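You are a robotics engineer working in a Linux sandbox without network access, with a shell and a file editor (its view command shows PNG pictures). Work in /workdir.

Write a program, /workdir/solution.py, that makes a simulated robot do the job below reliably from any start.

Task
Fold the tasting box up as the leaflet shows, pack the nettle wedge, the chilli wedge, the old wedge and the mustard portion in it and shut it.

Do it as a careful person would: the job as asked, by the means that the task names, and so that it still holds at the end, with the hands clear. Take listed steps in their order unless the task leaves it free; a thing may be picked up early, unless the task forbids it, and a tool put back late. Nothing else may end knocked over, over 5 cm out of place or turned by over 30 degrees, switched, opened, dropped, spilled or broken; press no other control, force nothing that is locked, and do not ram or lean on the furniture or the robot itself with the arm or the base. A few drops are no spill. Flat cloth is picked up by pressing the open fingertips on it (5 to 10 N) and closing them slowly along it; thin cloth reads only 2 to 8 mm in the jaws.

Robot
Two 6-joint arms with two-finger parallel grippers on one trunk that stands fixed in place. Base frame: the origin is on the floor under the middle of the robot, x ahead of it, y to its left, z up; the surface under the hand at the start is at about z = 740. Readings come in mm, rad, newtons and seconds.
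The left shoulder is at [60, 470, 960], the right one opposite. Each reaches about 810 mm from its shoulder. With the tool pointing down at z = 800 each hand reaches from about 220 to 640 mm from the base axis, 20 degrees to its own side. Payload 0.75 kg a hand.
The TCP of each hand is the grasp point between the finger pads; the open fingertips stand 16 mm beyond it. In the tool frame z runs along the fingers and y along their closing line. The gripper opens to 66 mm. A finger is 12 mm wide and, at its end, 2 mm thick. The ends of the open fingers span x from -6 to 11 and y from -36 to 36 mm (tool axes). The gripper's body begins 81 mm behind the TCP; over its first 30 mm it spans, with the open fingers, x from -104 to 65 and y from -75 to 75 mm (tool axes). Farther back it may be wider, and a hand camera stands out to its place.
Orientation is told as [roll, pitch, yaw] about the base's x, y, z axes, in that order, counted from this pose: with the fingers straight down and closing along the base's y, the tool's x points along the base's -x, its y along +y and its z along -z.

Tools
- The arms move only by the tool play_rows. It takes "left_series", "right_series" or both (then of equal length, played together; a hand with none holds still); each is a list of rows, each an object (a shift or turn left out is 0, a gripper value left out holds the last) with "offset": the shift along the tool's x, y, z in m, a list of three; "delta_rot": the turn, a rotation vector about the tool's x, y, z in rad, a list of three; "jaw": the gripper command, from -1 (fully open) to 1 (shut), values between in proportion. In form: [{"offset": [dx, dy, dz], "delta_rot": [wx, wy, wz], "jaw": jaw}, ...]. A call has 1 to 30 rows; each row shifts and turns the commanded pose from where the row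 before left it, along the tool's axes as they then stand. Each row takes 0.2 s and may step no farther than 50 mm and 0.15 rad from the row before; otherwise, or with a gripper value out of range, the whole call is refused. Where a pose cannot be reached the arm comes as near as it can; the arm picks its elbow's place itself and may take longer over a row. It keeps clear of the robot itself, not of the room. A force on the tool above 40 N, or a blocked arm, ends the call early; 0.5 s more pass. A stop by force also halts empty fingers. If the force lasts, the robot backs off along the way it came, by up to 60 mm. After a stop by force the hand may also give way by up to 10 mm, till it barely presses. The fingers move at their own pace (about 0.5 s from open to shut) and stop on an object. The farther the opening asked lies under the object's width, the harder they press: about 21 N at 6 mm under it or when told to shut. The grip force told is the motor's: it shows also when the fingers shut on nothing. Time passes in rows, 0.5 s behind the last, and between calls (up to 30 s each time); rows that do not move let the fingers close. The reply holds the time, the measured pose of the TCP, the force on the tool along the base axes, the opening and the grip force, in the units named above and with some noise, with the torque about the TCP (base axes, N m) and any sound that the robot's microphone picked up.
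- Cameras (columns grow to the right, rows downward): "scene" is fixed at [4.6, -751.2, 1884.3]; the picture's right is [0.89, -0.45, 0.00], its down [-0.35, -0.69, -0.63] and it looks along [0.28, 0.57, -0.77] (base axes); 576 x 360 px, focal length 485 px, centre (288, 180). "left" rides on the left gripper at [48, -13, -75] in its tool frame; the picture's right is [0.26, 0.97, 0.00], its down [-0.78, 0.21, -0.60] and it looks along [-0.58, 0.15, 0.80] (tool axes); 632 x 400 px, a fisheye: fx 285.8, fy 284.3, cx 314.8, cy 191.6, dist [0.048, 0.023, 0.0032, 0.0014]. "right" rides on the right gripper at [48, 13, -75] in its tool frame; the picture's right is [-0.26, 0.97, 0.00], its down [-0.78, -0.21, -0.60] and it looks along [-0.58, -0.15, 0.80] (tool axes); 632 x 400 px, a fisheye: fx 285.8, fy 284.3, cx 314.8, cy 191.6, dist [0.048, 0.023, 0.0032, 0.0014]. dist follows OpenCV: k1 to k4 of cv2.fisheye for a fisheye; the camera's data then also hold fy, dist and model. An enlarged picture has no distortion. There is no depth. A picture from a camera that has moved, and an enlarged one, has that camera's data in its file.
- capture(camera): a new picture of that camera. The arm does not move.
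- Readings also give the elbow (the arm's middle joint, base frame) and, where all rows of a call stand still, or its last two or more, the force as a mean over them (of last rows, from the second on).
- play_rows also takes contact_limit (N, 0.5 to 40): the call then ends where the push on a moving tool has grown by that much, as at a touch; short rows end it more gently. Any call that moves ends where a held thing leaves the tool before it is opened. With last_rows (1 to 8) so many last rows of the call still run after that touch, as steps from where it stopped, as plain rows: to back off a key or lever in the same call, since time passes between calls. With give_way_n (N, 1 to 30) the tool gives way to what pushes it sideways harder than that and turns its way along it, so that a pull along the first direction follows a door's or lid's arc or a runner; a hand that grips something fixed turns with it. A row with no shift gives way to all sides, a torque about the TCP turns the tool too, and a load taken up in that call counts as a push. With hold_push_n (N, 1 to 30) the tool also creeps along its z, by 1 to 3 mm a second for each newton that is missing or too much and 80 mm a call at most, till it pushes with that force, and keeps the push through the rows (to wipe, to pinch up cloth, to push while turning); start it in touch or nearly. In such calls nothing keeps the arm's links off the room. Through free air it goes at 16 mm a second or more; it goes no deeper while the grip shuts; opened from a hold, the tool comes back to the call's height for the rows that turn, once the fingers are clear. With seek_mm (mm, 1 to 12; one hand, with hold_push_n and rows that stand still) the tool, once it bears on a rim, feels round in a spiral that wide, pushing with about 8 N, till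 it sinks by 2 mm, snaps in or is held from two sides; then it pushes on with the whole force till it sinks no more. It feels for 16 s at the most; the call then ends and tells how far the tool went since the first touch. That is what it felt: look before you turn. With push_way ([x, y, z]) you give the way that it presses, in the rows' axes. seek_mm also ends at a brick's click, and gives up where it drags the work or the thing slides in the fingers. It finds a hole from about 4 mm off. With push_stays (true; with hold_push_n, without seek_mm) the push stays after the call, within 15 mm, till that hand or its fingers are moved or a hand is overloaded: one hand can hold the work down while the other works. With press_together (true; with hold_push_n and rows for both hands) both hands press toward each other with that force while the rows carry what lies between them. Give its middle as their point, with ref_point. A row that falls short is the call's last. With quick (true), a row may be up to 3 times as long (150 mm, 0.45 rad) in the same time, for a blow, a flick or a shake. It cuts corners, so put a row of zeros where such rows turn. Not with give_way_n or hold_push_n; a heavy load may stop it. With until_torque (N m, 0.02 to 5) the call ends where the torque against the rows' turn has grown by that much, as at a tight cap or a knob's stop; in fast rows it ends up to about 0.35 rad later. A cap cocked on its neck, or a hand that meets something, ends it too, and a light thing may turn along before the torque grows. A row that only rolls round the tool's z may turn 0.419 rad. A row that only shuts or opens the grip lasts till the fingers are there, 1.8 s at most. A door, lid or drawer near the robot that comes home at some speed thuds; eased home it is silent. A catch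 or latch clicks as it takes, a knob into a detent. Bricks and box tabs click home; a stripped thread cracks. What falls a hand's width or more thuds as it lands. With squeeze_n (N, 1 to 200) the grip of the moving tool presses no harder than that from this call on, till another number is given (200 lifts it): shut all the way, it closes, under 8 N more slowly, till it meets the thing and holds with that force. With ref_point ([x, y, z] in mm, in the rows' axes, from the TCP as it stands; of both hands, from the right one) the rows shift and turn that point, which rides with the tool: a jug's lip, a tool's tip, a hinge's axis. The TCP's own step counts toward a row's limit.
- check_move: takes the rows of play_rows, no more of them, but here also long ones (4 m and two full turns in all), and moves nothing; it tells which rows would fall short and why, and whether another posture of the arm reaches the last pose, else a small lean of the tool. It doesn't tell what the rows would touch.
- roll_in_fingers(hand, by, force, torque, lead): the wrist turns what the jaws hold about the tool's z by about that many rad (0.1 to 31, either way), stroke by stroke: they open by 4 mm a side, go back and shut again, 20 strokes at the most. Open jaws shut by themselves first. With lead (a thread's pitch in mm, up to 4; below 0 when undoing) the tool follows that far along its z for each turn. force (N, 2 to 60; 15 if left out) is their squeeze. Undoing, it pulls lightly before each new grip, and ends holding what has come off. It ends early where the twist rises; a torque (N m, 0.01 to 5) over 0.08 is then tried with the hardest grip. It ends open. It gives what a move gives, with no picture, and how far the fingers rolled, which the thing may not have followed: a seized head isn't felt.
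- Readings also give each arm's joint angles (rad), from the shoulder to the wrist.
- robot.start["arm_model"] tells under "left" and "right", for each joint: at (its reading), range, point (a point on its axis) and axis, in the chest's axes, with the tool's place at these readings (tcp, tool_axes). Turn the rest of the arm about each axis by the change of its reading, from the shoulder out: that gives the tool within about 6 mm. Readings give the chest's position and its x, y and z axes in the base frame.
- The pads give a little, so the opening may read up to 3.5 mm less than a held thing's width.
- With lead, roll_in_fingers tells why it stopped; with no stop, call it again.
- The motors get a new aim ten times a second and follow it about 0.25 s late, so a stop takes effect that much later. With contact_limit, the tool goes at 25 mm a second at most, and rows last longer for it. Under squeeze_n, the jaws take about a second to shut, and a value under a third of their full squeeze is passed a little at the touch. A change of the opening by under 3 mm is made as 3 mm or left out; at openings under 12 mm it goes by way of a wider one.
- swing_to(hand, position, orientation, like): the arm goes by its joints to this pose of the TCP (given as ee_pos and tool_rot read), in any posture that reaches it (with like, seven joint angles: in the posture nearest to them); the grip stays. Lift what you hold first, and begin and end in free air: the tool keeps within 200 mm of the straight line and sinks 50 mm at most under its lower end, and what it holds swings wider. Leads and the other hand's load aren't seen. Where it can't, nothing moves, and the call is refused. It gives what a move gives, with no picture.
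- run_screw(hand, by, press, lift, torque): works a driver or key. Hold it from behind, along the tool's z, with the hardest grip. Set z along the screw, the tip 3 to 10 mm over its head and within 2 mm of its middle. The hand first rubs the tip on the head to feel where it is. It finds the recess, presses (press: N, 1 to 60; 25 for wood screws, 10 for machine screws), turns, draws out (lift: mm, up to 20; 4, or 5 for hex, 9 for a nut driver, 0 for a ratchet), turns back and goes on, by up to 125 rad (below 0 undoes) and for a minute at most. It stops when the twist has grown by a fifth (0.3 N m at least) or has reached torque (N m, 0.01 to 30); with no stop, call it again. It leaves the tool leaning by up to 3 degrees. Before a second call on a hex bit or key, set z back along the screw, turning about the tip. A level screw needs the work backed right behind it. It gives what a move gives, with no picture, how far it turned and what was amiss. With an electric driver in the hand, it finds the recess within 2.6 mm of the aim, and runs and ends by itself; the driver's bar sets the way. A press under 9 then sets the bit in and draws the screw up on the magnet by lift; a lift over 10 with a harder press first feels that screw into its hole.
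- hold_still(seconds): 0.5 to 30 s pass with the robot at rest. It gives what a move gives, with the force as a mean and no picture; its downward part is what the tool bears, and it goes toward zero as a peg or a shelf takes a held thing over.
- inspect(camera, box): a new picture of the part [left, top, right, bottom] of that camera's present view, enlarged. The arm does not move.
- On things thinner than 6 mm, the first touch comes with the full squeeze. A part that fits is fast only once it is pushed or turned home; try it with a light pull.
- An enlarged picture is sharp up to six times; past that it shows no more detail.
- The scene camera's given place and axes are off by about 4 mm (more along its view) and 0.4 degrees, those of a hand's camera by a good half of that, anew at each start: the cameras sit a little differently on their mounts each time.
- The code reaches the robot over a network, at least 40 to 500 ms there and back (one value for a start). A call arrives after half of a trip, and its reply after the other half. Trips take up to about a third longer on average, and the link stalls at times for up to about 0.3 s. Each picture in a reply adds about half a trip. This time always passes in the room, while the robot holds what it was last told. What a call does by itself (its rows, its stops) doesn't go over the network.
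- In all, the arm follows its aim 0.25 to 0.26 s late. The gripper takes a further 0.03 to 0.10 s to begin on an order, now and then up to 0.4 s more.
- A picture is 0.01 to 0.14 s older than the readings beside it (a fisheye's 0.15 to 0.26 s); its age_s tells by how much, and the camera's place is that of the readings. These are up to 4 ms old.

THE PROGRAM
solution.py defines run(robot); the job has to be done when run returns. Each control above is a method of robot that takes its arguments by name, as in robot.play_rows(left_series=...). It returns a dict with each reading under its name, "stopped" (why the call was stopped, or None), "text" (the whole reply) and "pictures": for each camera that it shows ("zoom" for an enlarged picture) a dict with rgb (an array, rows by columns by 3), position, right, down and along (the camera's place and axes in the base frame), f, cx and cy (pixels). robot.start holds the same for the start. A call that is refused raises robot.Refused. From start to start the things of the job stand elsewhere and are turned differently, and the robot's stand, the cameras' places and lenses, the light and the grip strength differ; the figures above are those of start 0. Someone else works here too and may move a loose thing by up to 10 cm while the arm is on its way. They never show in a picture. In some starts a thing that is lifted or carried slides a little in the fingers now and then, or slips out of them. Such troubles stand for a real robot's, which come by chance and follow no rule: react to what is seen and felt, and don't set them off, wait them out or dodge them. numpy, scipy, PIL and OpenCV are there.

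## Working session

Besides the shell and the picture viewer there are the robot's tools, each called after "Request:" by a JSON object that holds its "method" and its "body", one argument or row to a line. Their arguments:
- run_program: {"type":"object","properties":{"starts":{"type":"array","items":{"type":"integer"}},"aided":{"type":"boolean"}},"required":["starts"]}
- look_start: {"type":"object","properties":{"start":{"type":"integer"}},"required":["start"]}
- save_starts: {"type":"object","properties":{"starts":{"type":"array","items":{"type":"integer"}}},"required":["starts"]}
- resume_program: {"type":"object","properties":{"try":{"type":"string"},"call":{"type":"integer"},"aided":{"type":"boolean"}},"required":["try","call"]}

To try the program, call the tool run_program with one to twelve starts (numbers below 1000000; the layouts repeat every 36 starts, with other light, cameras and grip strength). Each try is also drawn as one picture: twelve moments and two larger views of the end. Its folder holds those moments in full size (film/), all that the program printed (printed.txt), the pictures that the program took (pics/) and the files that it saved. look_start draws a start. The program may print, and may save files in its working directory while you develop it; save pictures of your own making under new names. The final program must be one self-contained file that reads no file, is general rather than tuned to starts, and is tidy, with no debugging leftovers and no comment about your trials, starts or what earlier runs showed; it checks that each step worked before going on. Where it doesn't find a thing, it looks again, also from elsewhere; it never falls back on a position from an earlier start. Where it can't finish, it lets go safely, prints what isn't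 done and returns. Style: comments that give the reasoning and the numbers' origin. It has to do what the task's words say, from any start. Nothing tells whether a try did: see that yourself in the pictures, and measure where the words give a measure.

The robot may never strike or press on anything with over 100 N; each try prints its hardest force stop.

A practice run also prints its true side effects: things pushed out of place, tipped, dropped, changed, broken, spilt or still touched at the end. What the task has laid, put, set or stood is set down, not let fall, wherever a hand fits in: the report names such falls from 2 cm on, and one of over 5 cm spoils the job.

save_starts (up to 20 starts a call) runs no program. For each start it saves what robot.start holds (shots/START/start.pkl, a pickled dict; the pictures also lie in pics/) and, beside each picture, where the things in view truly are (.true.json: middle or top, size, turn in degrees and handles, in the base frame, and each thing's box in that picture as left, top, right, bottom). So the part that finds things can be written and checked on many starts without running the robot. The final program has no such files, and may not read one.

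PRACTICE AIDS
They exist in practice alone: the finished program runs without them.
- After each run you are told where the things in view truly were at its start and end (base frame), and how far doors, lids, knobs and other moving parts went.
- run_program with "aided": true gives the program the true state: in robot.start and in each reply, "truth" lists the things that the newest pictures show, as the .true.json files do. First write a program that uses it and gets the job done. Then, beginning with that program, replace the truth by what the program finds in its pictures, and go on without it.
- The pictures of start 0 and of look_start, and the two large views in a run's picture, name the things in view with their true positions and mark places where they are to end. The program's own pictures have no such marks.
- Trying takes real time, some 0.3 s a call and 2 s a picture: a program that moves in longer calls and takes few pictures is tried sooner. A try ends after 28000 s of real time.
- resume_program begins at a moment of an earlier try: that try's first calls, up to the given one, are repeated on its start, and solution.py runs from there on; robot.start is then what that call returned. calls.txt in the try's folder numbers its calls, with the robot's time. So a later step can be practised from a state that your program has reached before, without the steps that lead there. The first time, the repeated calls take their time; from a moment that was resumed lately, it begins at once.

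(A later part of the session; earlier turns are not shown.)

```bash
cd /workdir; cat dev/src/40_blank.py dev/src/50_robot.py
```

```text
# ---------------------------------------------------------------------------------------------
# Fitting the box to pictures, and calibrating the arms and cameras on the flat blank
# ---------------------------------------------------------------------------------------------

def first_hit(moves, eye, points):
    """How far the rays from the eye through the points go before they meet card; else inf."""
    rays = unit(points - eye)
    nearest = np.full(len(rays), np.inf)
    for name, move in moves.items():
        panel, start, way = PANELS[name], apply(inverse(move), eye), rays @ move[:3, :3]
        reach = (CARD / 2 - start[2]) / (way[:, 2] + 1e-9)
        inside = ((start + way * reach[:, None]) @ panel.outward.T < panel.bounds + 0.1).all(1)
        nearest = np.where(inside & (reach > 0), np.minimum(nearest, reach), nearest)
    return nearest


class Contours:
    """The points of the panels' edges that a view should show, and the borders found near them."""

    def __init__(self, view, shape, names=PANELS):
        self.view, moves, eye = view, shape.moves(), view.T[:3, 3]
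        parts = []
        for name in names:
            panel, R = PANELS[name], moves[name][:3, :3]
            middle, out = apply(moves[name], panel.rim), panel.rim_out @ R.T
            along = np.cross(R[:, 2], out)
            across = unit(np.cross(middle - eye, along))
            across *= np.sign((across * out).sum(1))[:, None]
            # Of the card's two faces, the one that lies farther out in the picture makes the contour.
            local = panel.rim + np.sign(across @ R[:, 2])[:, None] * UP * CARD / 2
            parts.append((np.full(len(local), name), local, apply(moves[name], local), along, across,
                          (across * out).sum(1) < 0.12))
        owner, local, X, along, across, edge_on = (np.concatenate(part) for part in zip(*parts))
        depth = np.linalg.norm(X - eye, axis=1)
        behind = np.minimum(*(first_hit(moves, eye, X + d * across) for d in (1, 5))) - depth
        shows = (first_hit(moves, eye, X - 2.5 * across) > depth - 10) & (behind > 18)
        shows &= ~(edge_on & np.isfinite(behind))
        self.owner, self.local, self.on_card = owner[shows], local[shows], np.isfinite(behind[shows])
        X, along, across = X[shows], along[shows], across[shows]
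        self.px, self.unhidden = view.project(X), view.unhidden(X)
        self.tangent = view.project(X + along) - self.px
        self.normal = unit(self.tangent[:, ::-1] * (-1, 1))
        self.normal *= np.sign((self.normal * (view.project(X + across) - self.px)).sum(1))[:, None]

    def borders(self, steps):
        """How sharp a border there is at each step (half pixels) outward from each point.

        Against the table the card shows by its colour; against other card an upright panel
        shows by its shade. Means along the edge smooth out the flutes, 8 mm apart.
        """
        view = self.view
        px = (self.px[:, None, None] + self.normal[:, None, None] * steps[:, None, None]
              + self.tangent[:, None, None] * vec(-2.7, 0, 2.7)[:, None])
        card, green, light = (np.nan_to_num(view.sample(image, px).mean(2))
                              for image in (view.card, view.green, view.light))
        inner, outer = np.s_[:, :-12], np.s_[:, 12:]
        # Grey beyond the card is the floor past the table's edge, unless it is the robot.
        against_table = (card[:, 4:-8] - card[:, 8:-4]) * (
            (green[outer] > 0.65) | (self.unhidden[:, None] & (card[outer] < 0.4) & (light[outer] > 0)))
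        against_card = (light[:, 8:-4] - light[:, 4:-8]) * 2 * (card[outer] > 0.65) * (
            light[outer] - light[inner] > 0.1)
        return np.where(self.on_card[:, None], against_card, against_table) * (card[inner] > 0.65)

    def match(self, reach):
        """Move the pixels onto the borders within so many pixels; drop the points without one."""
        steps = np.arange(-reach - 3, reach + 3.01, 0.5)
        sharp = self.borders(steps)
        rows, best = np.arange(len(sharp)), sharp.argmax(1)
        found = (sharp[rows, best] > 0.15) & (best > 0) & (best < sharp.shape[1] - 1)
        best = np.clip(best, 1, sharp.shape[1] - 2)
        a, b, c = (sharp[rows, best + k] for k in (-1, 0, 1))
        shift = steps[best + 6] + 0.5 * np.clip(0.5 * (a - c) / (a - 2 * b + c - 1e-9), -1, 1)
        self.px = self.px + self.normal * shift[:, None]
        for key in ("owner", "local", "on_card", "px", "normal"):
            setattr(self, key, getattr(self, key)[found])
        self.names, self.index = np.unique(self.owner, return_inverse=True)
        return self

    def misfit(self, moves, T=None):
        """How far (pixels) the model's points lie from the borders found."""
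        M = np.reshape([moves[name] for name in self.names], (-1, 4, 4))[self.index]
        X = np.einsum("nij,nj->ni", M[:, :3, :3], self.local) + M[:, :3, 3]
        # A border of shade may lie on either side of the cut edge, so it counts for less.
        return ((self.view.project(X, T) - self.px) * self.normal).sum(1) / (1 + 1.5 * self.on_card)


def robust_fit(residuals, x, prior, spread, scale, rounds=4):
    """Gauss-Newton with Cauchy weights of the given scale, and a prior on every parameter."""
    x = np.array(x, float)
    for _ in range(rounds):
        r = residuals(x)
        J = np.stack([(residuals(x + d) - r) / 1e-3 for d in np.eye(len(x)) * 1e-3], 1)
        w = 1 / (1 + (r / scale) ** 2) / scale ** 2
        H = J.T @ (J * w[:, None]) + np.diag(1 / spread ** 2)
        x -= np.linalg.solve(H, J.T @ (w * r) + (x - prior) / spread ** 2)
    return x, np.linalg.inv(H)


def search(view, shape, turns):
    """Rough place of the box in a wide view: card inside its outline and table around it."""
    x, y, card = view.on_table(view.card)
    evidence = ((card > 0.65) * 1.0 - (view.on_table(view.green)[2] > 0.65)).astype(np.float32)
    ray = shape.frame[:3, 3] - view.T[:3, 3]
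    best = (-np.inf, None)
    for yaw in shape.place[2] + rad(np.arange(-turns, turns + 1, 2)):
        mask = np.zeros((221, 221), np.uint8)
        for name, move in Shape((0, 0, yaw), shape.angles).moves().items():
            corners = apply(move, PANELS[name].corners)
            shadow = corners - np.outer((corners[:, 2] - TABLE) / ray[2], ray)
            cv2.fillPoly(mask, [np.round(shadow[:, 1::-1] / 4 + 110).astype(np.int32)], 1)
        kernel = (2.0 * mask - cv2.dilate(mask, np.ones((13, 13), np.uint8))).astype(np.float32)
        score = cv2.filter2D(evidence, -1, kernel, borderType=cv2.BORDER_CONSTANT) / mask.sum()
        at = np.unravel_index(score.argmax(), score.shape)
        if score[at] > best[0]:
            best = (score[at], Shape((x[at], y[at], yaw), shape.angles))
    return best


def evidence(view, shape, names):
    """How much speaks for some panels being where the shape has them: the card that they alone
    account for (in patches of 16 pixels), less the table that they would hide, and the points of
    their edges that lie on a border of shade."""
    moves, eye = shape.moves(), view.T[:3, 3]
    others = {name: move for name, move in moves.items() if name not in names}
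    total = 0.0
    for name in names:
        X = apply(moves[name], PANELS[name].face)
        X = X[np.isinf(first_hit(others, eye, X))]
        px = view.project(X)
        area = np.abs(np.linalg.det(np.stack([view.project(X + 3 * moves[name][:3, k]) - px for k in (0, 1)], 1)))
        total += area / 16 @ ((view.sample(view.card, px) > 0.65) * 1.0 - (view.sample(view.green, px) > 0.65))
    contours = Contours(view, shape, names)
    sharp = contours.borders(np.arange(-4.5, 4.6, 0.5)).max(1, initial=0)[contours.on_card]
    return total + (np.clip(sharp / 0.3, 0, 1) - 0.2).sum()


def with_children(name):
    return [name] + [child for other, panel in PANELS.items() if panel.parent == name
                     for child in with_children(other)]


def refine(views, shape, spreads, reaches, names=PANELS):
    """Fit the place and the angles in `spreads`, which tells how far off each may be."""
    free = list(spreads)
    x = prior = shape.values(free)
    for reach in reaches:
        seen = [Contours(view, shape.with_values(free, x), names).match(reach) for view in views]

        def residuals(x):
            moves = shape.with_values(free, x).moves()
            return np.concatenate([contours.misfit(moves) for contours in seen])

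        x, cover = robust_fit(residuals, x, prior, vec(20, 20, 5, *spreads.values()),
                              max(0.5, reach / 6), rounds=3)
    shape = shape.with_values(free, x)
    shape.doubt = dict(zip(["x", "y", "yaw"] + free, np.sqrt(np.diag(cover))))
    shape.support = int((np.abs(residuals(x)) < 1).sum())
    return shape


def fit_shape(views, shape, ranges, fixed=()):
    """Fit the box to views. `ranges` gives the lowest and highest angle of the creases just worked."""
    unknown = {child for name in ranges for child in with_children(name)}
    loose = [name for name in {**shape.angles, **ranges} if name not in fixed]
    shape = refine(views, shape, {name: 2.0 for name in loose if name not in unknown}, (24, 12, 6, 3),
                   [name for name in PANELS if name not in unknown])
    # A second round, because an ear is only found once its side is, and helps to find the side.
    for _ in range(1 + (len(ranges) > 1)):
        for name, (low, high) in ranges.items():
            def score(angle):
                trial = Shape(shape.place, {**shape.angles, name: angle})
                return sum(evidence(view, trial, with_children(name)) for view in views)

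            shape.angles[name] = max(np.arange(low, high + 1, 3.0), key=score)
    return refine(views, shape, dict.fromkeys(loose, 4.0), (5, 3, 3))


def lock_on(view, blank):
    """Match the flat blank in a view whose camera may be 20 mm and 6 degrees off its given pose."""
    given, centre = view.T, apply(view.T, (0, 0, 90))     # the errors turn about the fingertips
    x, moves = np.zeros(6), blank.moves()
    for reach in (45, 30, 16, 8, 4, 3):
        view.T = small(x, centre) @ given
        contours = Contours(view, blank).match(reach)
        view.T = given
        if len(contours.px) < 30:
            return None

        def residuals(x):
            return contours.misfit(moves, small(x, centre) @ given)

        x, _ = robust_fit(residuals, x, np.zeros(6), vec(4, 4, 4, 1.5, 1.5, 1.5), max(0.5, reach / 6))
    return contours if np.median(np.abs(residuals(x))) < 0.5 else None


# Spreads of the errors, from the task sheet: joint offsets (degrees), then the arm's foot, the
# hand camera and the scene camera (mm and degrees).
ARM_SPREAD = vec(1, 1, 1, 3, 3, 3, 6, 6, 6, 0.5, 0.5, 0.5, 2.5, 2.5, 5, 0.3, 0.3, 0.3)
SCENE_SPREAD = vec(4, 4, 8, 0.4, 0.4, 0.4)


def adjust(arms, shots, scene, place):
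    """Fit all errors and the blank's place to matched outlines.

    `shots` are (hand or None for the scene camera, joints, matched contours). Gives the median
    misfit of each shot in pixels, the scene camera's pose and the blank's place.
    """
    def unpack(x):
        errors = {"left": x[:18], "right": x[18:36]}
        cameras = [arms[h].camera(q, errors[h]) if h else scene @ small(x[36:42])
                   for h, q, _ in shots]
        return errors, cameras, dict.fromkeys(PANELS, flat(x[42], x[43], rad(x[44])))

    def misfits(x):
        _, cameras, moves = unpack(x)
        return [contours.misfit(moves, T) for T, (_, _, contours) in zip(cameras, shots)]

    prior = np.r_[np.zeros(42), place[:2], deg(place[2])]
    # Neighbouring outline points share their errors, so the priors get the weight of ten.
    spread = np.r_[ARM_SPREAD, ARM_SPREAD, SCENE_SPREAD, 50, 50, 10] / 3
    x = prior.copy()
    for scale in (20, 5, 1.5, 0.6, 0.5):
        x, _ = robust_fit(lambda x: np.concatenate(misfits(x)), x, prior, spread, scale, rounds=2)
    for hand, error in unpack(x)[0].items():
        arms[hand].error = error
    return ([np.median(np.abs(r)) for r in misfits(x)], scene @ small(x[36:42]),
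            vec(x[42], x[43], rad(x[44])))


# ---------------------------------------------------------------------------------------------
# Moving and looking
# ---------------------------------------------------------------------------------------------

def grip_axes(pointing, closing):
    """The tool's axes with the fingers pointing one way and closing along (nearly) another."""
    z = unit(pointing)
    y = unit(closing - z * (np.asarray(closing) @ z))
    return np.stack([np.cross(y, z), y, z], 1)


def hand_axes(lean=(0, 0), roll=0.0):
    """The tool's axes, with its body leaning toward x and y by so many degrees. At a roll of 0
    the jaws close along y and the bulky camera mount sticks out toward x; at 90, toward y."""
    return turn(rad([-lean[1], lean[0], 0])) @ about_z(rad(roll)) @ TOOL_DOWN


def tip_at(point, R, tip=TIP):
    """The tool's pose that puts a point of the fingers at a point."""
    return pose(np.asarray(point, float) - R @ tip, R)


class Rig:
    """The robot, with its errors taken out."""

    def __init__(self, robot):
        self.robot = robot
        self.arms = {hand: Arm(hand, robot.start) for hand in HANDS}
        self.scene_picture = robot.start["pictures"]["scene"]
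        self.scene = camera_pose(self.scene_picture)
        self.time, self.clicks = 0.0, 0

    def note(self, reply):
        for arm in self.arms.values():
            arm.read(reply)
        self.time = reply["time_s"]
        self.clicks += sum(line.count("click") for line in reply["text"].splitlines() if line.startswith("heard"))
        return reply

    def swing(self, hand, T):
        """Go to T through free air. Afterwards the robot's own command is known exactly."""
        arm = self.arms[hand]
        q = arm.solve(T)
        goal = arm.nominal(q + arm.loads(q, np.zeros(3))[0] + arm.bias)
        angles = Rotation.from_matrix(goal[:3, :3] @ TOOL_DOWN).as_euler("xyz")
        like = np.insert(q * arm.signs, 2, 0.0)
        self.note(self.robot.swing_to(hand=hand, position=goal[:3, 3].tolist(),
                                      orientation=angles.tolist(), like=like.tolist()))
        arm.restart(goal, q)

    def play(self, tracks, carrying=False, **options):
        """Play one track of (joints, jaw, push) for each hand named; a shorter one waits at its end."""
        first, count = 0, max(len(track) for track in tracks.values())
        while first < count:
            rows = range(first, min(first + 30, count))
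            series = {hand + "_series": [self.arms[hand].row(*track[min(i, len(track) - 1)]) for i in rows]
                      for hand, track in tracks.items()}
            reply = self.note(self.robot.play_rows(**series, **options))
            why = reply["stopped"] or "".join(str(reply[key]) for key in reply if "out of reach" in key)
            first = rows.stop
            if why:
                # After a stop both commands are the measured poses: a hand that held something
                # down has to press again.
                tracks = {**{hand: [(arm.aim, None, arm.push)] for hand, arm in self.arms.items()}, **tracks}
                for arm in self.arms.values():
                    arm.restart(arm.nominal(arm.q), arm.q)
                    arm.jaw = None
                # Card that gives way between the jaws is taken for a thing that has dropped out.
                if carrying or "left the tool" not in why:
                    raise Trouble("a move was stopped: " + why)
                first = rows.start + int(re.search(r"row (\d+)", why).group(1)) - 1
        return reply

    def track(self, hand, goals, step=30.0, jaw=None):
        """Joints along straight lines through the goals, `step` mm of the fingertips to a row.

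        A goal is a pose, or a pose with the jaws' opening and the force to push with there.
        """
        arm = self.arms[hand]
        q, shift = arm.aim, pose(TIP)
        last, pushed, track = arm.tool(q) @ shift, arm.push, []
        for goal in goals:
            goal, opening, push = goal if isinstance(goal, tuple) else (goal, jaw, np.zeros(3))
            goal = goal @ shift
            distance, angle = gap(last, goal)
            count = int(np.ceil(max(distance / step, angle / 0.11, np.linalg.norm(push - pushed) / 4, 1)))
            for s in np.arange(1, count + 1) / count:
                before, q = q, arm.solve(between(last, goal, s) @ inverse(shift), q)
                if q is None:
                    raise Trouble(f"the {hand} hand cannot reach {np.round(goal[:3, 3])}")
                # With the wrist nearly straight, a short step can be a long way for its joints.
                parts = int(np.abs(q - before).max() / 0.2) + 1
                track += [(before + (q - before) * (i + 1) / parts, opening, pushed + s * (push - pushed))
                          for i in range(parts)]
            last, pushed = goal, push
        return track

    def joint_track(self, hand, poses, jaw=None):
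        """Joints moving evenly through the poses: for free air, where it never meets a limit."""
        arm = self.arms[hand]
        last, track = arm.aim, []
        for goal in poses:
            q = arm.solve(goal)
            if q is None:
                raise Trouble(f"the {hand} hand cannot reach {np.round(goal[:3, 3])}")
            way = [arm.nominal(last + (q - last) * s) for s in np.linspace(0, 1, 13)]
            distance, angle = 12 * np.max([gap(a, b) for a, b in zip(way, way[1:])], 0)
            count = max(1, int(np.ceil(max(distance / 35, angle / 0.11, np.abs(q - last).max() / 0.15))))
            track += [(last + (q - last) * (i + 1) / count, jaw) for i in range(count)]
            last = q
        return track

    def travel(self, hand, *poses, jaw=None):
        return self.play({hand: self.joint_track(hand, poses, jaw)})

    def go(self, hand, *poses, step=30.0, jaw=None, **options):
        return self.play({hand: self.track(hand, poses, step, jaw)}, **options)

    def go_both(self, left, right, step=30.0):
        return self.play({"left": self.track("left", left, step), "right": self.track("right", right, step)})

    def settle(self, hand, within=1.0, tries=4):
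        """In free air, close in on the pose last aimed at, and learn the sag from what is left."""
        arm = self.arms[hand]
        for _ in range(tries):
            if np.linalg.norm(arm.tip() - apply(arm.tool(arm.aim), TIP)) < within:
                break
            miss = arm.aim - arm.q
            # A joint that has to go on the way it came only needs a little more command; one that
            # has to go back has to cross its whole band of friction.
            arm.way = np.where(np.abs(miss) > rad(0.1), np.sign(miss), arm.way)
            arm.bias = np.clip(arm.bias + 0.5 * miss, -rad(1), rad(1))
            self.play({hand: [(arm.aim, None)] * 2})

    def look(self, *hands):
        """Views from the hands' cameras, once the arms are at rest."""
        self.note(self.robot.hold_still(seconds=0.5))
        return [View(self.robot.capture(camera=arm.name)["pictures"][arm.name], arm.camera(arm.q), arm.mount)
                for arm in map(self.arms.get, hands)]

    def overview(self, points=None):
        """A view from the scene camera, enlarged to the points if there are any."""
        if points is None:
            return View(self.robot.capture(camera="scene")["pictures"]["scene"], self.scene)
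        px = View(self.scene_picture, self.scene).project(np.asarray(points))
        size = self.scene_picture["rgb"].shape[1::-1]
        low = np.clip(px.min(0) - 9, 0, np.subtract(size, 40))
        high = np.clip(px.max(0) + 9, low + 40, size)
        reply = self.robot.inspect(camera="scene", box=[int(v) for v in (*low, *high)])
        return View(reply["pictures"]["zoom"], self.scene)

    def rest_pose(self, hand):
        """High up on the hand's own side, out of the scene camera's way."""
        return tip_at((330, 400 * self.arms[hand].side, 960), TOOL_DOWN)

    def rest(self):
        self.play({hand: self.joint_track(hand, [self.rest_pose(hand)]) for hand in HANDS})

    def calibration_poses(self, hand, blank):
        """Poses over the blank that move every joint and keep much of the outline in view."""
        arm = self.arms[hand]
        middle = apply(blank, (0, 40 if hand == "left" else -190, 0))
        poses = []
        # Tips' shift out from the robot and toward the hand's side, height, tilt toward the
        # other side, tilt away from the robot, and roll of the hand (degrees).
        for out, aside, height, across, away, roll in (
                (-70, 30, 190, 0, -15, 0), (-20, 60, 150, 35, -15, 30), (-60, 40, 110, 45, 0, 80),
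                (10, 20, 130, 35, 10, 110), (-30, 20, 170, 10, 10, 60), (-90, -60, 120, 20, -20, 20),
                (-60, -40, 90, 35, -10, -35), (-20, -20, 140, 30, 10, -90), (-90, 50, 100, 5, -25, -30)):
            point = middle + (out, aside * arm.side, height)
            point[0] = np.clip(point[0], 310, 470)
            R = turn(rad([-across * arm.side, -away, 0])) @ about_z(rad(roll) * arm.side) @ TOOL_DOWN
            for _ in range(12):
                q = arm.solve(tip_at(point, R))
                if q is not None and q[2] > 0.6:
                    poses.append(tip_at(point, R))
                    break
                point += 15 * unit((arm.shoulder - point) * (1, 1, 0))
        return poses

    def close_ups(self, shape):
        """Two enlarged scene views, one of each half of the box."""
        corners = shape.corners()
        v = apply(inverse(shape.frame), corners)[:, 1]
        return [self.overview(part) for part in (corners[v > -160], corners[v < -90])]

    def find(self, shape, turns=60):
        """The box, wherever it may be, from the scene camera."""
        score, shape = search(self.overview(), shape, turns)
        if score < 0.35:
            raise Trouble("the box is not to be seen")
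        return refine(self.close_ups(shape), shape, {}, (24, 12, 6, 3, 3))

    def calibrate(self):
        """Learn the arms' and cameras' errors from views of the flat blank; gives its place."""
        for hand in HANDS:
            self.swing(hand, self.rest_pose(hand))
        for _ in range(3):
            blank = self.find(Shape((400, 0, 0)))
            shots = [(None, None, lock_on(view, blank)) for view in self.close_ups(blank)]
            for hand, arm in self.arms.items():
                for T in self.calibration_poses(hand, blank.frame):
                    self.travel(hand, T)
                    view, = self.look(hand)
                    shots.append((hand, arm.q, lock_on(view, blank)))
                self.travel(hand, self.rest_pose(hand))
            # The views only belong together if nobody has moved the blank meanwhile.
            if np.abs((self.find(blank).place - blank.place) * (1, 1, 300)).max() > 1.5:
                continue
            shots = [shot for shot in shots if shot[2] is not None]
            given = camera_pose(self.scene_picture)
            misfit, self.scene, place = adjust(self.arms, shots, given, blank.place)
            shots = [shot for shot, m in zip(shots, misfit) if m < 0.8]
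            if all(sum(shot[0] == hand for shot in shots) >= 5 for hand in HANDS):
                misfit, self.scene, place = adjust(self.arms, shots, given, place)
                log('cal', len(shots), np.round(np.array(misfit) * 100), [np.round(a.error, 1) for a in self.arms.values()])
                return Shape(place)
        raise Trouble("the arms could not be calibrated on the blank")
```

```bash
cd /workdir; cat dev/src/60_fold.py; cat dev/exp/e33.py
```

```text
# ---------------------------------------------------------------------------------------------
# Folding
# ---------------------------------------------------------------------------------------------

OTHER = {"left": "right", "right": "left"}
NONE = np.zeros(3)


def astride(F, lean, tilt, toward, mount):
    """The tool's axes with the jaws closing across the crease F.

    The hand leans in over the crease by `lean`, and along it by `tilt` toward the direction
    `toward`; its bulky camera mount sticks out that way if `mount` is 1, and the other way if -1.
    """
    s = np.sign(F[:3, 1] @ toward)
    x = vec(0, -s * mount, 0)
    return (F[:3, :3] @ about_y(-rad(lean)) @ turn(vec(-s * rad(tilt), 0, 0))
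            @ np.stack([x, np.cross(-UP, x), -UP], 1))


def fingertip(R, jaw=0, toward=UP):
    """The lowest corner, in the tool frame, of the pad of the finger that lies `toward`."""
    return vec(3 - 7 * np.clip(R[2, 0] * 20, -1, 1), np.sign(R[:, 1] @ toward) * jaw / 2, 16)


def finger_at(F, point, R, jaw=0, which=1):
    """The pose that puts the outer (1) or inner (-1) finger at a point of the crease frame F."""
    return tip_at(apply(F, point), R, fingertip(R, jaw, which * F[:3, 0]))


def backed(T, distance):
    """The pose T, drawn back along the fingers."""
    return T @ pose(-UP * distance)


class Folder:
    """Folds the box with both hands, and keeps track of its shape."""

    def __init__(self, rig, shape):
        self.rig, self.shape = rig, shape
        self.fixed = []             # creases that are locked, and hidden inside the front wall
        self.middle = 0.0           # the place along v that the work is at
        self.holder = None

    def angle(self, name):
        return self.shape.angles.get(name, 0.0)

    def crease(self, name, at):
        """The frame of a crease whose parent panel lies flat, at a place along it."""
        C = PANELS[name].crease.copy()
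        C[int(abs(C[1, 1]) > 0.5), 3] = at
        return self.shape.frame @ C

    def own_side(self, hand):
        return V * self.rig.arms[hand].side

    def finger(self, hand, F, which=1):
        """Where a finger is, in the frame F."""
        arm = self.rig.arms[hand]
        T = inverse(F) @ arm.tool()
        return apply(T, fingertip(T[:3, :3], arm.width, U * which))

    # Looking

    def watch_pose(self, hand):
        """High over the work, the camera looking across it between the open fingers."""
        side = self.rig.arms[hand].side
        point = apply(self.shape.frame, (-20, self.middle + 135 * side, 230))
        return tip_at(point, hand_axes((0, 15 * side), -90 * side))

    def withdraw(self):
        self.rig.play({hand: self.rig.joint_track(hand, [self.watch_pose(hand)], 66) for hand in HANDS})

    def see(self, **ranges):
        """Measure the box anew. Names and ranges of creases that may have moved far can be given."""
        ranges = {name.replace("_", " "): limits for name, limits in ranges.items()}
        for _ in range(3):
            self.withdraw()
            views = self.rig.look(*HANDS)
            shape = fit_shape(views, self.shape, ranges, self.fixed)
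            dev_seen(self, views, shape, ranges)
            if shape.support > 120:
                self.shape = shape
                return
            self.rig.rest()
            self.shape = self.rig.find(self.shape, 30)
        raise Trouble("the box cannot be made out")

    # Holding and pushing

    def hold(self, hand, at, jaw=40, tilt=30, press=24):
        """Press a flat panel onto the table. The pads only grip up to a tilt of about 35 degrees."""
        F = self.shape.frame @ crease((*at, 0), U)
        R = astride(F, 0, tilt, self.own_side(hand), 1)
        self.rig.travel(hand, finger_at(F, UP * 100, R), jaw=jaw)
        self.rig.go(hand, finger_at(F, UP * 14, R), step=20)
        self.rig.settle(hand)
        self.rig.go(hand, finger_at(F, UP * 4.3, R), *[(finger_at(F, UP * CARD, R), jaw, -press * UP)] * 2, step=5)
        self.holder = (hand, press)

    def release(self):
        if self.holder:
            arm = self.rig.arms[self.holder[0]]
            T = arm.tool(arm.aim)
            self.rig.go(arm.name, T, pose(UP * 100) @ T)
            self.holder = None

    def work(self, *goals, step=5, **options):
        """Move the free hand, while the holder pushes back against it so that the box stays put."""
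        holder, press = self.holder
        track = self.rig.track(OTHER[holder], goals, step)
        aim = self.rig.arms[holder].aim
        return self.rig.play({OTHER[holder]: track,
                              holder: [(aim, None, -press * UP - 0.7 * push * (1, 1, 0)) for _, _, push in track]},
                             **options)

    def start_fold(self, name, at, top=30):
        """Give a panel that lies flat its first bend.

        One finger presses on the card just inside the crease, the other is squeezed against the
        panel's cut edge, and the hand leans over, so that friction takes the edge up with it.
        """
        hand = OTHER[self.holder[0]]
        rig, arm, F, length = self.rig, self.rig.arms[hand], self.crease(name, at), PANELS[name].length
        out, wide = F[:3, 0], length + 10.5
        # The jaws are never told to shut, so that they do not snap if the edge slips off the pad.
        tight = length - 12
        toward = self.own_side(hand) if abs(out[0]) > 0.5 else U

        def outer(x, z, lean=-4):
            return finger_at(F, (x, 0, z), astride(F, lean, 0, toward, 1), wide, 1)

        above = outer(length - 15, 80, 0)
        rig.travel(hand, above, jaw=wide)
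        rig.go(hand, outer(length + 5, 25), outer(length + 5, 6), step=20)
        rig.settle(hand, 0.8)
        # The edge is only 2.8 mm high, so the outer finger feels for it along the table.
        feel = -4 * UP - 5 * out
        self.work((outer(length + 5, 1), wide, NONE), (outer(length + 4, 0), wide, -4 * UP),
                  *[(outer(length, 0), wide, feel)] * 3)
        edge = self.finger(hand, F)[0]
        dev_note(self, hand, F, 'edge')

        def inner(lean):
            return finger_at(F, (edge - wide, 0, CARD), astride(F, lean, 0, toward, 1), wide, -1)

        self.work((outer(edge, 0, -3), wide, feel), *[(inner(-2), wide, feel - 4 * UP)] * 2)
        self.work(*[(inner(-2), tight, feel - 4 * UP)] * 6, squeeze_n=5)
        push = -24 * UP - 3 * out
        self.work((inner(-0.5), tight, -12 * UP - 4 * out), (inner(0), tight, push))
        # The edge creeps along the pad all the while, so the rest is done in one go.
        leans = [lean for lean in range(3, top + 1, 3) if arm.solve(inner(lean + 1), arm.aim) is not None]
        self.work(*[(inner(lean), tight, push) for lean in [0, 0] + leans], step=8, squeeze_n=13)
        dev_note(self, hand, F, f'top {leans[-1]}')
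        self.work((inner(leans[-1] * 0.7), tight, push), (inner(leans[-1] * 0.4), tight, -12 * UP), step=8)
        dev_note(self, hand, F, f'back')
        T, wide = arm.tool(), min(arm.width + 8, 66)
        self.work(*[(T, wide, -12 * UP)] * 3, (T, wide, NONE), (pose(UP * 30) @ T, wide, NONE),
                  step=15, squeeze_n=200)
        rig.go(hand, above)

    def push_over(self, name, at, top, dwell=10):
        """Push a side or wing over to `top` degrees with the pad of the outer finger, and hold it
        there: the crease creeps for about ten seconds."""
        hand = OTHER[self.holder[0]]
        rig, F, length, start = self.rig, self.crease(name, at), PANELS[name].length, self.angle(name)
        R = astride(F, -6, 42, self.own_side(hand), -1)
        radius = length - 11

        def pad(x, z):
            return finger_at(F, (x, 0, z), R, 66)

        def arc(angle, r=radius, force=0):
            c, s = np.cos(rad(angle)), np.sin(rad(angle))
            return pad(r * c + CARD / 2 * s, CARD / 2 * (1 - c) + r * s), 66, force * (F[:3, :3] @ vec(-s, 0, c))

        behind = max(length * np.cos(rad(start)) + 8, 12)
        low = pad(behind, np.interp(start, (20, 70), (4, 30)))
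        rig.travel(hand, backed(low, 120), jaw=66)
        rig.go(hand, low, step=20)
        rig.settle(hand)
        # While the panel is low the finger rises with its edge, which would otherwise jam on the pad.
        way = [(8, radius - 2, 0), (20, radius - 6, 0), (40, radius - 6, 0), (60, radius - 4, 0),
               (80, radius, 1), (100, radius, 2), (120, radius, 3)]
        rig.go(hand, *[arc(*step) for step in way if start - 15 < step[0] < top - 5], arc(top, force=4), step=5)
        dev_note(self, hand, F, 'top')
        force, since, reached = 4.0, None, 0.0
        for _ in range(40):
            x, _, z = self.finger(hand, F)
            angle = deg(np.arctan2(z - CARD / 2, x)) + 2
            reached = max(reached, angle)
            if since is None and angle > top - 1.5:
                since, force = rig.time, force * 0.75
            if since is not None and rig.time - since > dwell:
                break
            force = np.clip(force + np.clip(0.4 * (top - angle), -3, 2), 0, 20)
            rig.go(hand, arc(top, force=force))
        dev_note(self, hand, F, f'held {reached:.0f} f{force:.0f}')
        rig.go(hand, *[arc(angle) for angle in (120, 100, 80, 65) if angle < top], backed(pad(25, 40), 90), step=10)
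        return reached

    def fold_ear(self, name):
        """Swing an ear of a standing side round to 150 degrees, from where it springs back to 85.

        The pad pushes low down: higher up it would tip the side in and jam the ear on the floor.
        """
        hand = OTHER[self.holder[0]]
        rig, frame, start = self.rig, self.shape.frame, self.angle(name) - 8
        s, t = np.sign(PANELS[name].crease[:2, 3])
        jaw, radius = 50, 47

        def arc(angle, clear=0, up=0):
            c, n = np.cos(rad(angle)), np.sin(rad(angle))
            normal = vec(s * c, t * n, 0)
            lean = np.interp(angle, (0, 90, 160), (7, 0, -17))
            R = turn(rad([0, lean * s, 0])) @ hand_axes((0, 36 * t), -90 * t)
            # The pad meets the ear with a corner: it is 14 mm wide and 2 mm thick.
            off = 7 * abs(R[:, 0] @ normal) + 2 * max(-c, 0) + CARD / 2 + clear
            point = vec(s * (92.5 - radius * n), t * (93.2 + radius * c), 13 + angle / 20 + up)
            return frame @ tip_at(point + off * normal, R, TIP + (0, np.sign(R[0, 1] * s) * jaw / 2, 0))

        rig.travel(hand, arc(start, 17, 65), jaw=jaw)
        rig.go(hand, arc(start, 15), step=20)
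        rig.go(hand, *[arc(angle) for angle in np.linspace(start, 160, 14)], step=8)
        dev_note(self, hand, frame, 'round')
        rig.note(rig.robot.hold_still(seconds=1))
        rig.go(hand, *[arc(angle) for angle in (140, 120, 100, 80, 65)], arc(65, 0, 70), step=20)

    def nudge(self, name):
        """Stand a side upright again; friction in its crease leaves it some 8 degrees of play."""
        hand = OTHER[self.holder[0]]
        rig, s, t = self.rig, np.sign(PANELS[name].crease[0, 3]), self.rig.arms[hand].side
        R = hand_axes((5 * s, 30 * t), -90 * t)

        def at(clear, z):
            return self.shape.frame @ tip_at((s * (93 + clear), 45 * t, z), R, TIP + (0, np.sign(R[0, 1] * s) * 33, 0))

        rig.travel(hand, at(22, 90), jaw=66)
        rig.go(hand, at(22, 38), step=20)
        rig.go(hand, at(-3, 38), at(-3, 38), step=6)
        dev_note(self, hand, self.shape.frame, 'nudge')
        rig.go(hand, at(15, 38), at(15, 90), step=20)

    def lift_edge(self, name, length, top=45, push=6):
        """Raise a long panel by the friction of a pad on its edge; its long lever makes that light."""
        hand = OTHER[self.holder[0]]
        rig, F = self.rig, self.crease(name, 0)

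        def at(angle, clear=0, force=0, down=0, up=0):
            c, s = np.cos(rad(angle)), np.sin(rad(angle))
            R = turn(F[:3, 1] * rad(4 - 0.3 * angle)) @ self.shape.frame[:3, :3] @ TOOL_DOWN
            point = ((length + clear) * c + CARD / 2 * s, 0, CARD / 2 * (1 - c) + (length + clear) * s + up)
            return finger_at(F, point, R, 66), 66, -force * (F[:3, 0] * c + UP * s) - down * UP

        rig.travel(hand, at(0, 8, up=100)[0], jaw=66)
        rig.go(hand, at(0, 6, up=10), step=20)
        rig.settle(hand, 0.8)
        self.work(at(0, 5, up=1), at(0, 4, 0, 3), at(0, 0, 2, 3), *[at(0, 0, push + 2, 3)] * 2)
        dev_note(self, hand, F, 'edge')
        self.work(*[at(angle, 0, push) for angle in np.arange(4.5, top + 1, 4.5)], step=6)
        dev_note(self, hand, F, 'top')
        self.work(at(top - 10, 0, push / 2), at(top - 20, 8), at(top - 20, 10, up=60), step=12)

    def roll_front(self):
        """Stand the front wall up, roll the inner wall over the ears and press its tabs home.

        The inner finger leads the inner wall all the way; the outer one ends behind the front wall.
        """
        rig, frame, hand = self.rig, self.shape.frame, "left"
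        F = self.crease("front", 0)

        def at(v, z, lean, wide, down=0):
            R = hand_axes((0, lean))
            return frame @ tip_at((0, v, z), R, TIP - (0, wide / 2, 0)), wide, -down * UP

        def behind(front, top, inner, along, *rest):
            move = folded({"front": front, "top": top, "inner": inner})["inner"]
            return at(*apply(move, (0, 156.4 + along, -1))[1:], *rest)

        rig.travel(hand, at(240, 90, 40, 0)[0], jaw=0)
        rig.go(hand, at(222, 8, 40, 0), step=20)
        rig.go(hand, at(200, 5, 40, 0), *[behind(front, 8, 7, along, 38, wide) for front, along, wide in (
            (10, 45, 0), (25, 43, 12), (40, 43, 30), (55, 43, 45), (72, 43, 60), (90, 43, 62))], step=6)
        dev_note(self, hand, F, 'up')
        # The wall top folds first, to its limit of 98 degrees, and only then the inner wall.
        rig.go(hand, *[behind(91, top, inner, 45, lean, wide) for top, inner, lean, wide in (
            (20, 12, 38, 62), (40, 12, 36, 65), (60, 12, 30, 65), (80, 12, 18, 62), (96, 14, 10, 56))], step=5)
        dev_note(self, hand, F, 'over')
        for inner, lean, wide, down in ((25, 4, 51, 3), (35, 0, 45, 5), (42, 0, 41, 6), (48, 0, 37, 7), (54, 0, 32, 8), (54, 0, 32, 12)):
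            rig.go(hand, behind(91, 98, inner, 46, lean, wide, down), step=5)
        dev_note(self, hand, F, 'down')
        # Pinching the two walls together swings the tabs along the floor to their slots.
        for wide in (30, 26, 22, 18, 14, 10):
            rig.go(hand, at(99.5 - wide, 9, 0, wide), step=6)
        T = at(89.5, 9, 0, 10)[0]
        rig.go(hand, *[(T, 0, NONE)] * 5)
        dev_note(self, hand, F, 'pinch')
        T, clicks = rig.arms[hand].tool(), rig.clicks
        for force in (10, 15, 20, 25, 30):
            rig.go(hand, (T, 0, -force * UP))
            if rig.clicks > clicks + 1:
                break
        dev_note(self, hand, F, f'home {force}')
        T = rig.arms[hand].tool()
        rig.go(hand, (T, 0, NONE), *[(T, 25, NONE)] * 3, pose(UP * 90) @ T)

    def slide(self, goal, spots, press=8):
        """Slide the box over the table, with a fingertip of each hand pressing on a flat panel."""
        rig, place = self.rig, self.shape.place

        def at(hand, place, z):
            return tip_at(apply(flat(*place), (*spots[hand], z)), about_z(place[2]) @ TOOL_DOWN)

        def both(goals, step):
            rig.play({hand: rig.track(hand, goals(hand), step) for hand in HANDS})

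        rig.play({hand: rig.joint_track(hand, [at(hand, place, 100)], 30) for hand in HANDS})
        both(lambda hand: [at(hand, place, 14)], 20)
        both(lambda hand: [at(hand, place, 4), (at(hand, place, CARD), 30, -press * UP)], 5)
        shifts = {hand: (at(hand, goal, 0) - at(hand, place, 0))[:3, 3] for hand in HANDS}
        count = int(max(map(np.linalg.norm, shifts.values())) / 8) + 1
        # Card slides on this table with a friction of 0.47, half of that under the pads.
        both(lambda hand: [(at(hand, between_places, CARD), 30, press * (0.47 * unit(shifts[hand]) - UP))
                           for between_places in np.linspace(place, goal, count + 1)[1:]]
             + [(at(hand, goal, CARD), 30, -press * UP), at(hand, goal, CARD), at(hand, goal, 100)], 20)
        self.shape = Shape(goal, self.shape.angles)
def side(f, name):
    key = name.replace(' ', '_'); ears = {f"{name.split()[0]}_{e}_ear": (-60, 20) for e in ('front', 'back')}
    for k in range(4):
        if f.angle(name) > 9: break
        f.hold('right', (0, -15), jaw=56, press=26); f.start_fold(name, 70); f.release(); f.see(**{key: (-3, 45)})
    f.hold('right', (0, 22), press=22); f.push_over(name, 43, 152); f.release(); f.see(**{key: (20, 110)}, **ears)
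def ears(f):
    f.hold('left', (0, 50), jaw=60, tilt=22, press=22)
    for w in ('far', 'near'): f.fold_ear(w + ' back ear')
    f.release(); f.see(far_side=(70, 100), near_side=(70, 100), far_back_ear=(-30, 120), near_back_ear=(-30, 120))
    f.hold('right', (0, -35), jaw=50, tilt=22, press=22)
    for w in ('far', 'near'): f.fold_ear(w + ' front ear')
    for w in ('far', 'near'): f.nudge(w + ' side')
    f.release(); f.see(far_side=(70, 100), near_side=(70, 100), far_front_ear=(-30, 120), near_front_ear=(-30, 120))
LOCKED = {'front': 89.5, 'top': 81, 'inner': 99, 'near front ear': 90, 'far front ear': 90}
def front(f):
    for k in range(3):
        f.hold('right', (0, -35), jaw=50, tilt=22, press=24); f.lift_edge('front', 112.9); f.release(); f.see(front=(-3, 45))
        if f.angle('front') > 6: break
    checkpoint(f, 'edge')
    f.hold('right', (0, -35), jaw=50, tilt=22, press=24); f.roll_front(); f.release()
    f.shape.angles.update(LOCKED); f.fixed = list(LOCKED)[1:]; f.see(front=(40, 95))
def run(robot):
    rig = Rig(Tap(robot)); rig.mute = True
    f = Folder(rig, rig.calibrate()); goal = vec(400, 60, 0) + np.r_[rig.arms['left'].error[6:8], 0]; print(f.shape.values([]), tr(rig))
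    for k in range(3):
        if np.abs((f.shape.place - goal) * (1, 1, 200)).max() < 5: break
        f.slide(goal, {'left': (20, 150), 'right': (30, -230)}); f.see()
    checkpoint(f, 'drag')
    side(f, 'far side'); side(f, 'near side')
    checkpoint(f, 'sides')
    ears(f)
    checkpoint(f, 'ears')
    front(f)
    checkpoint(f, 'front')
```

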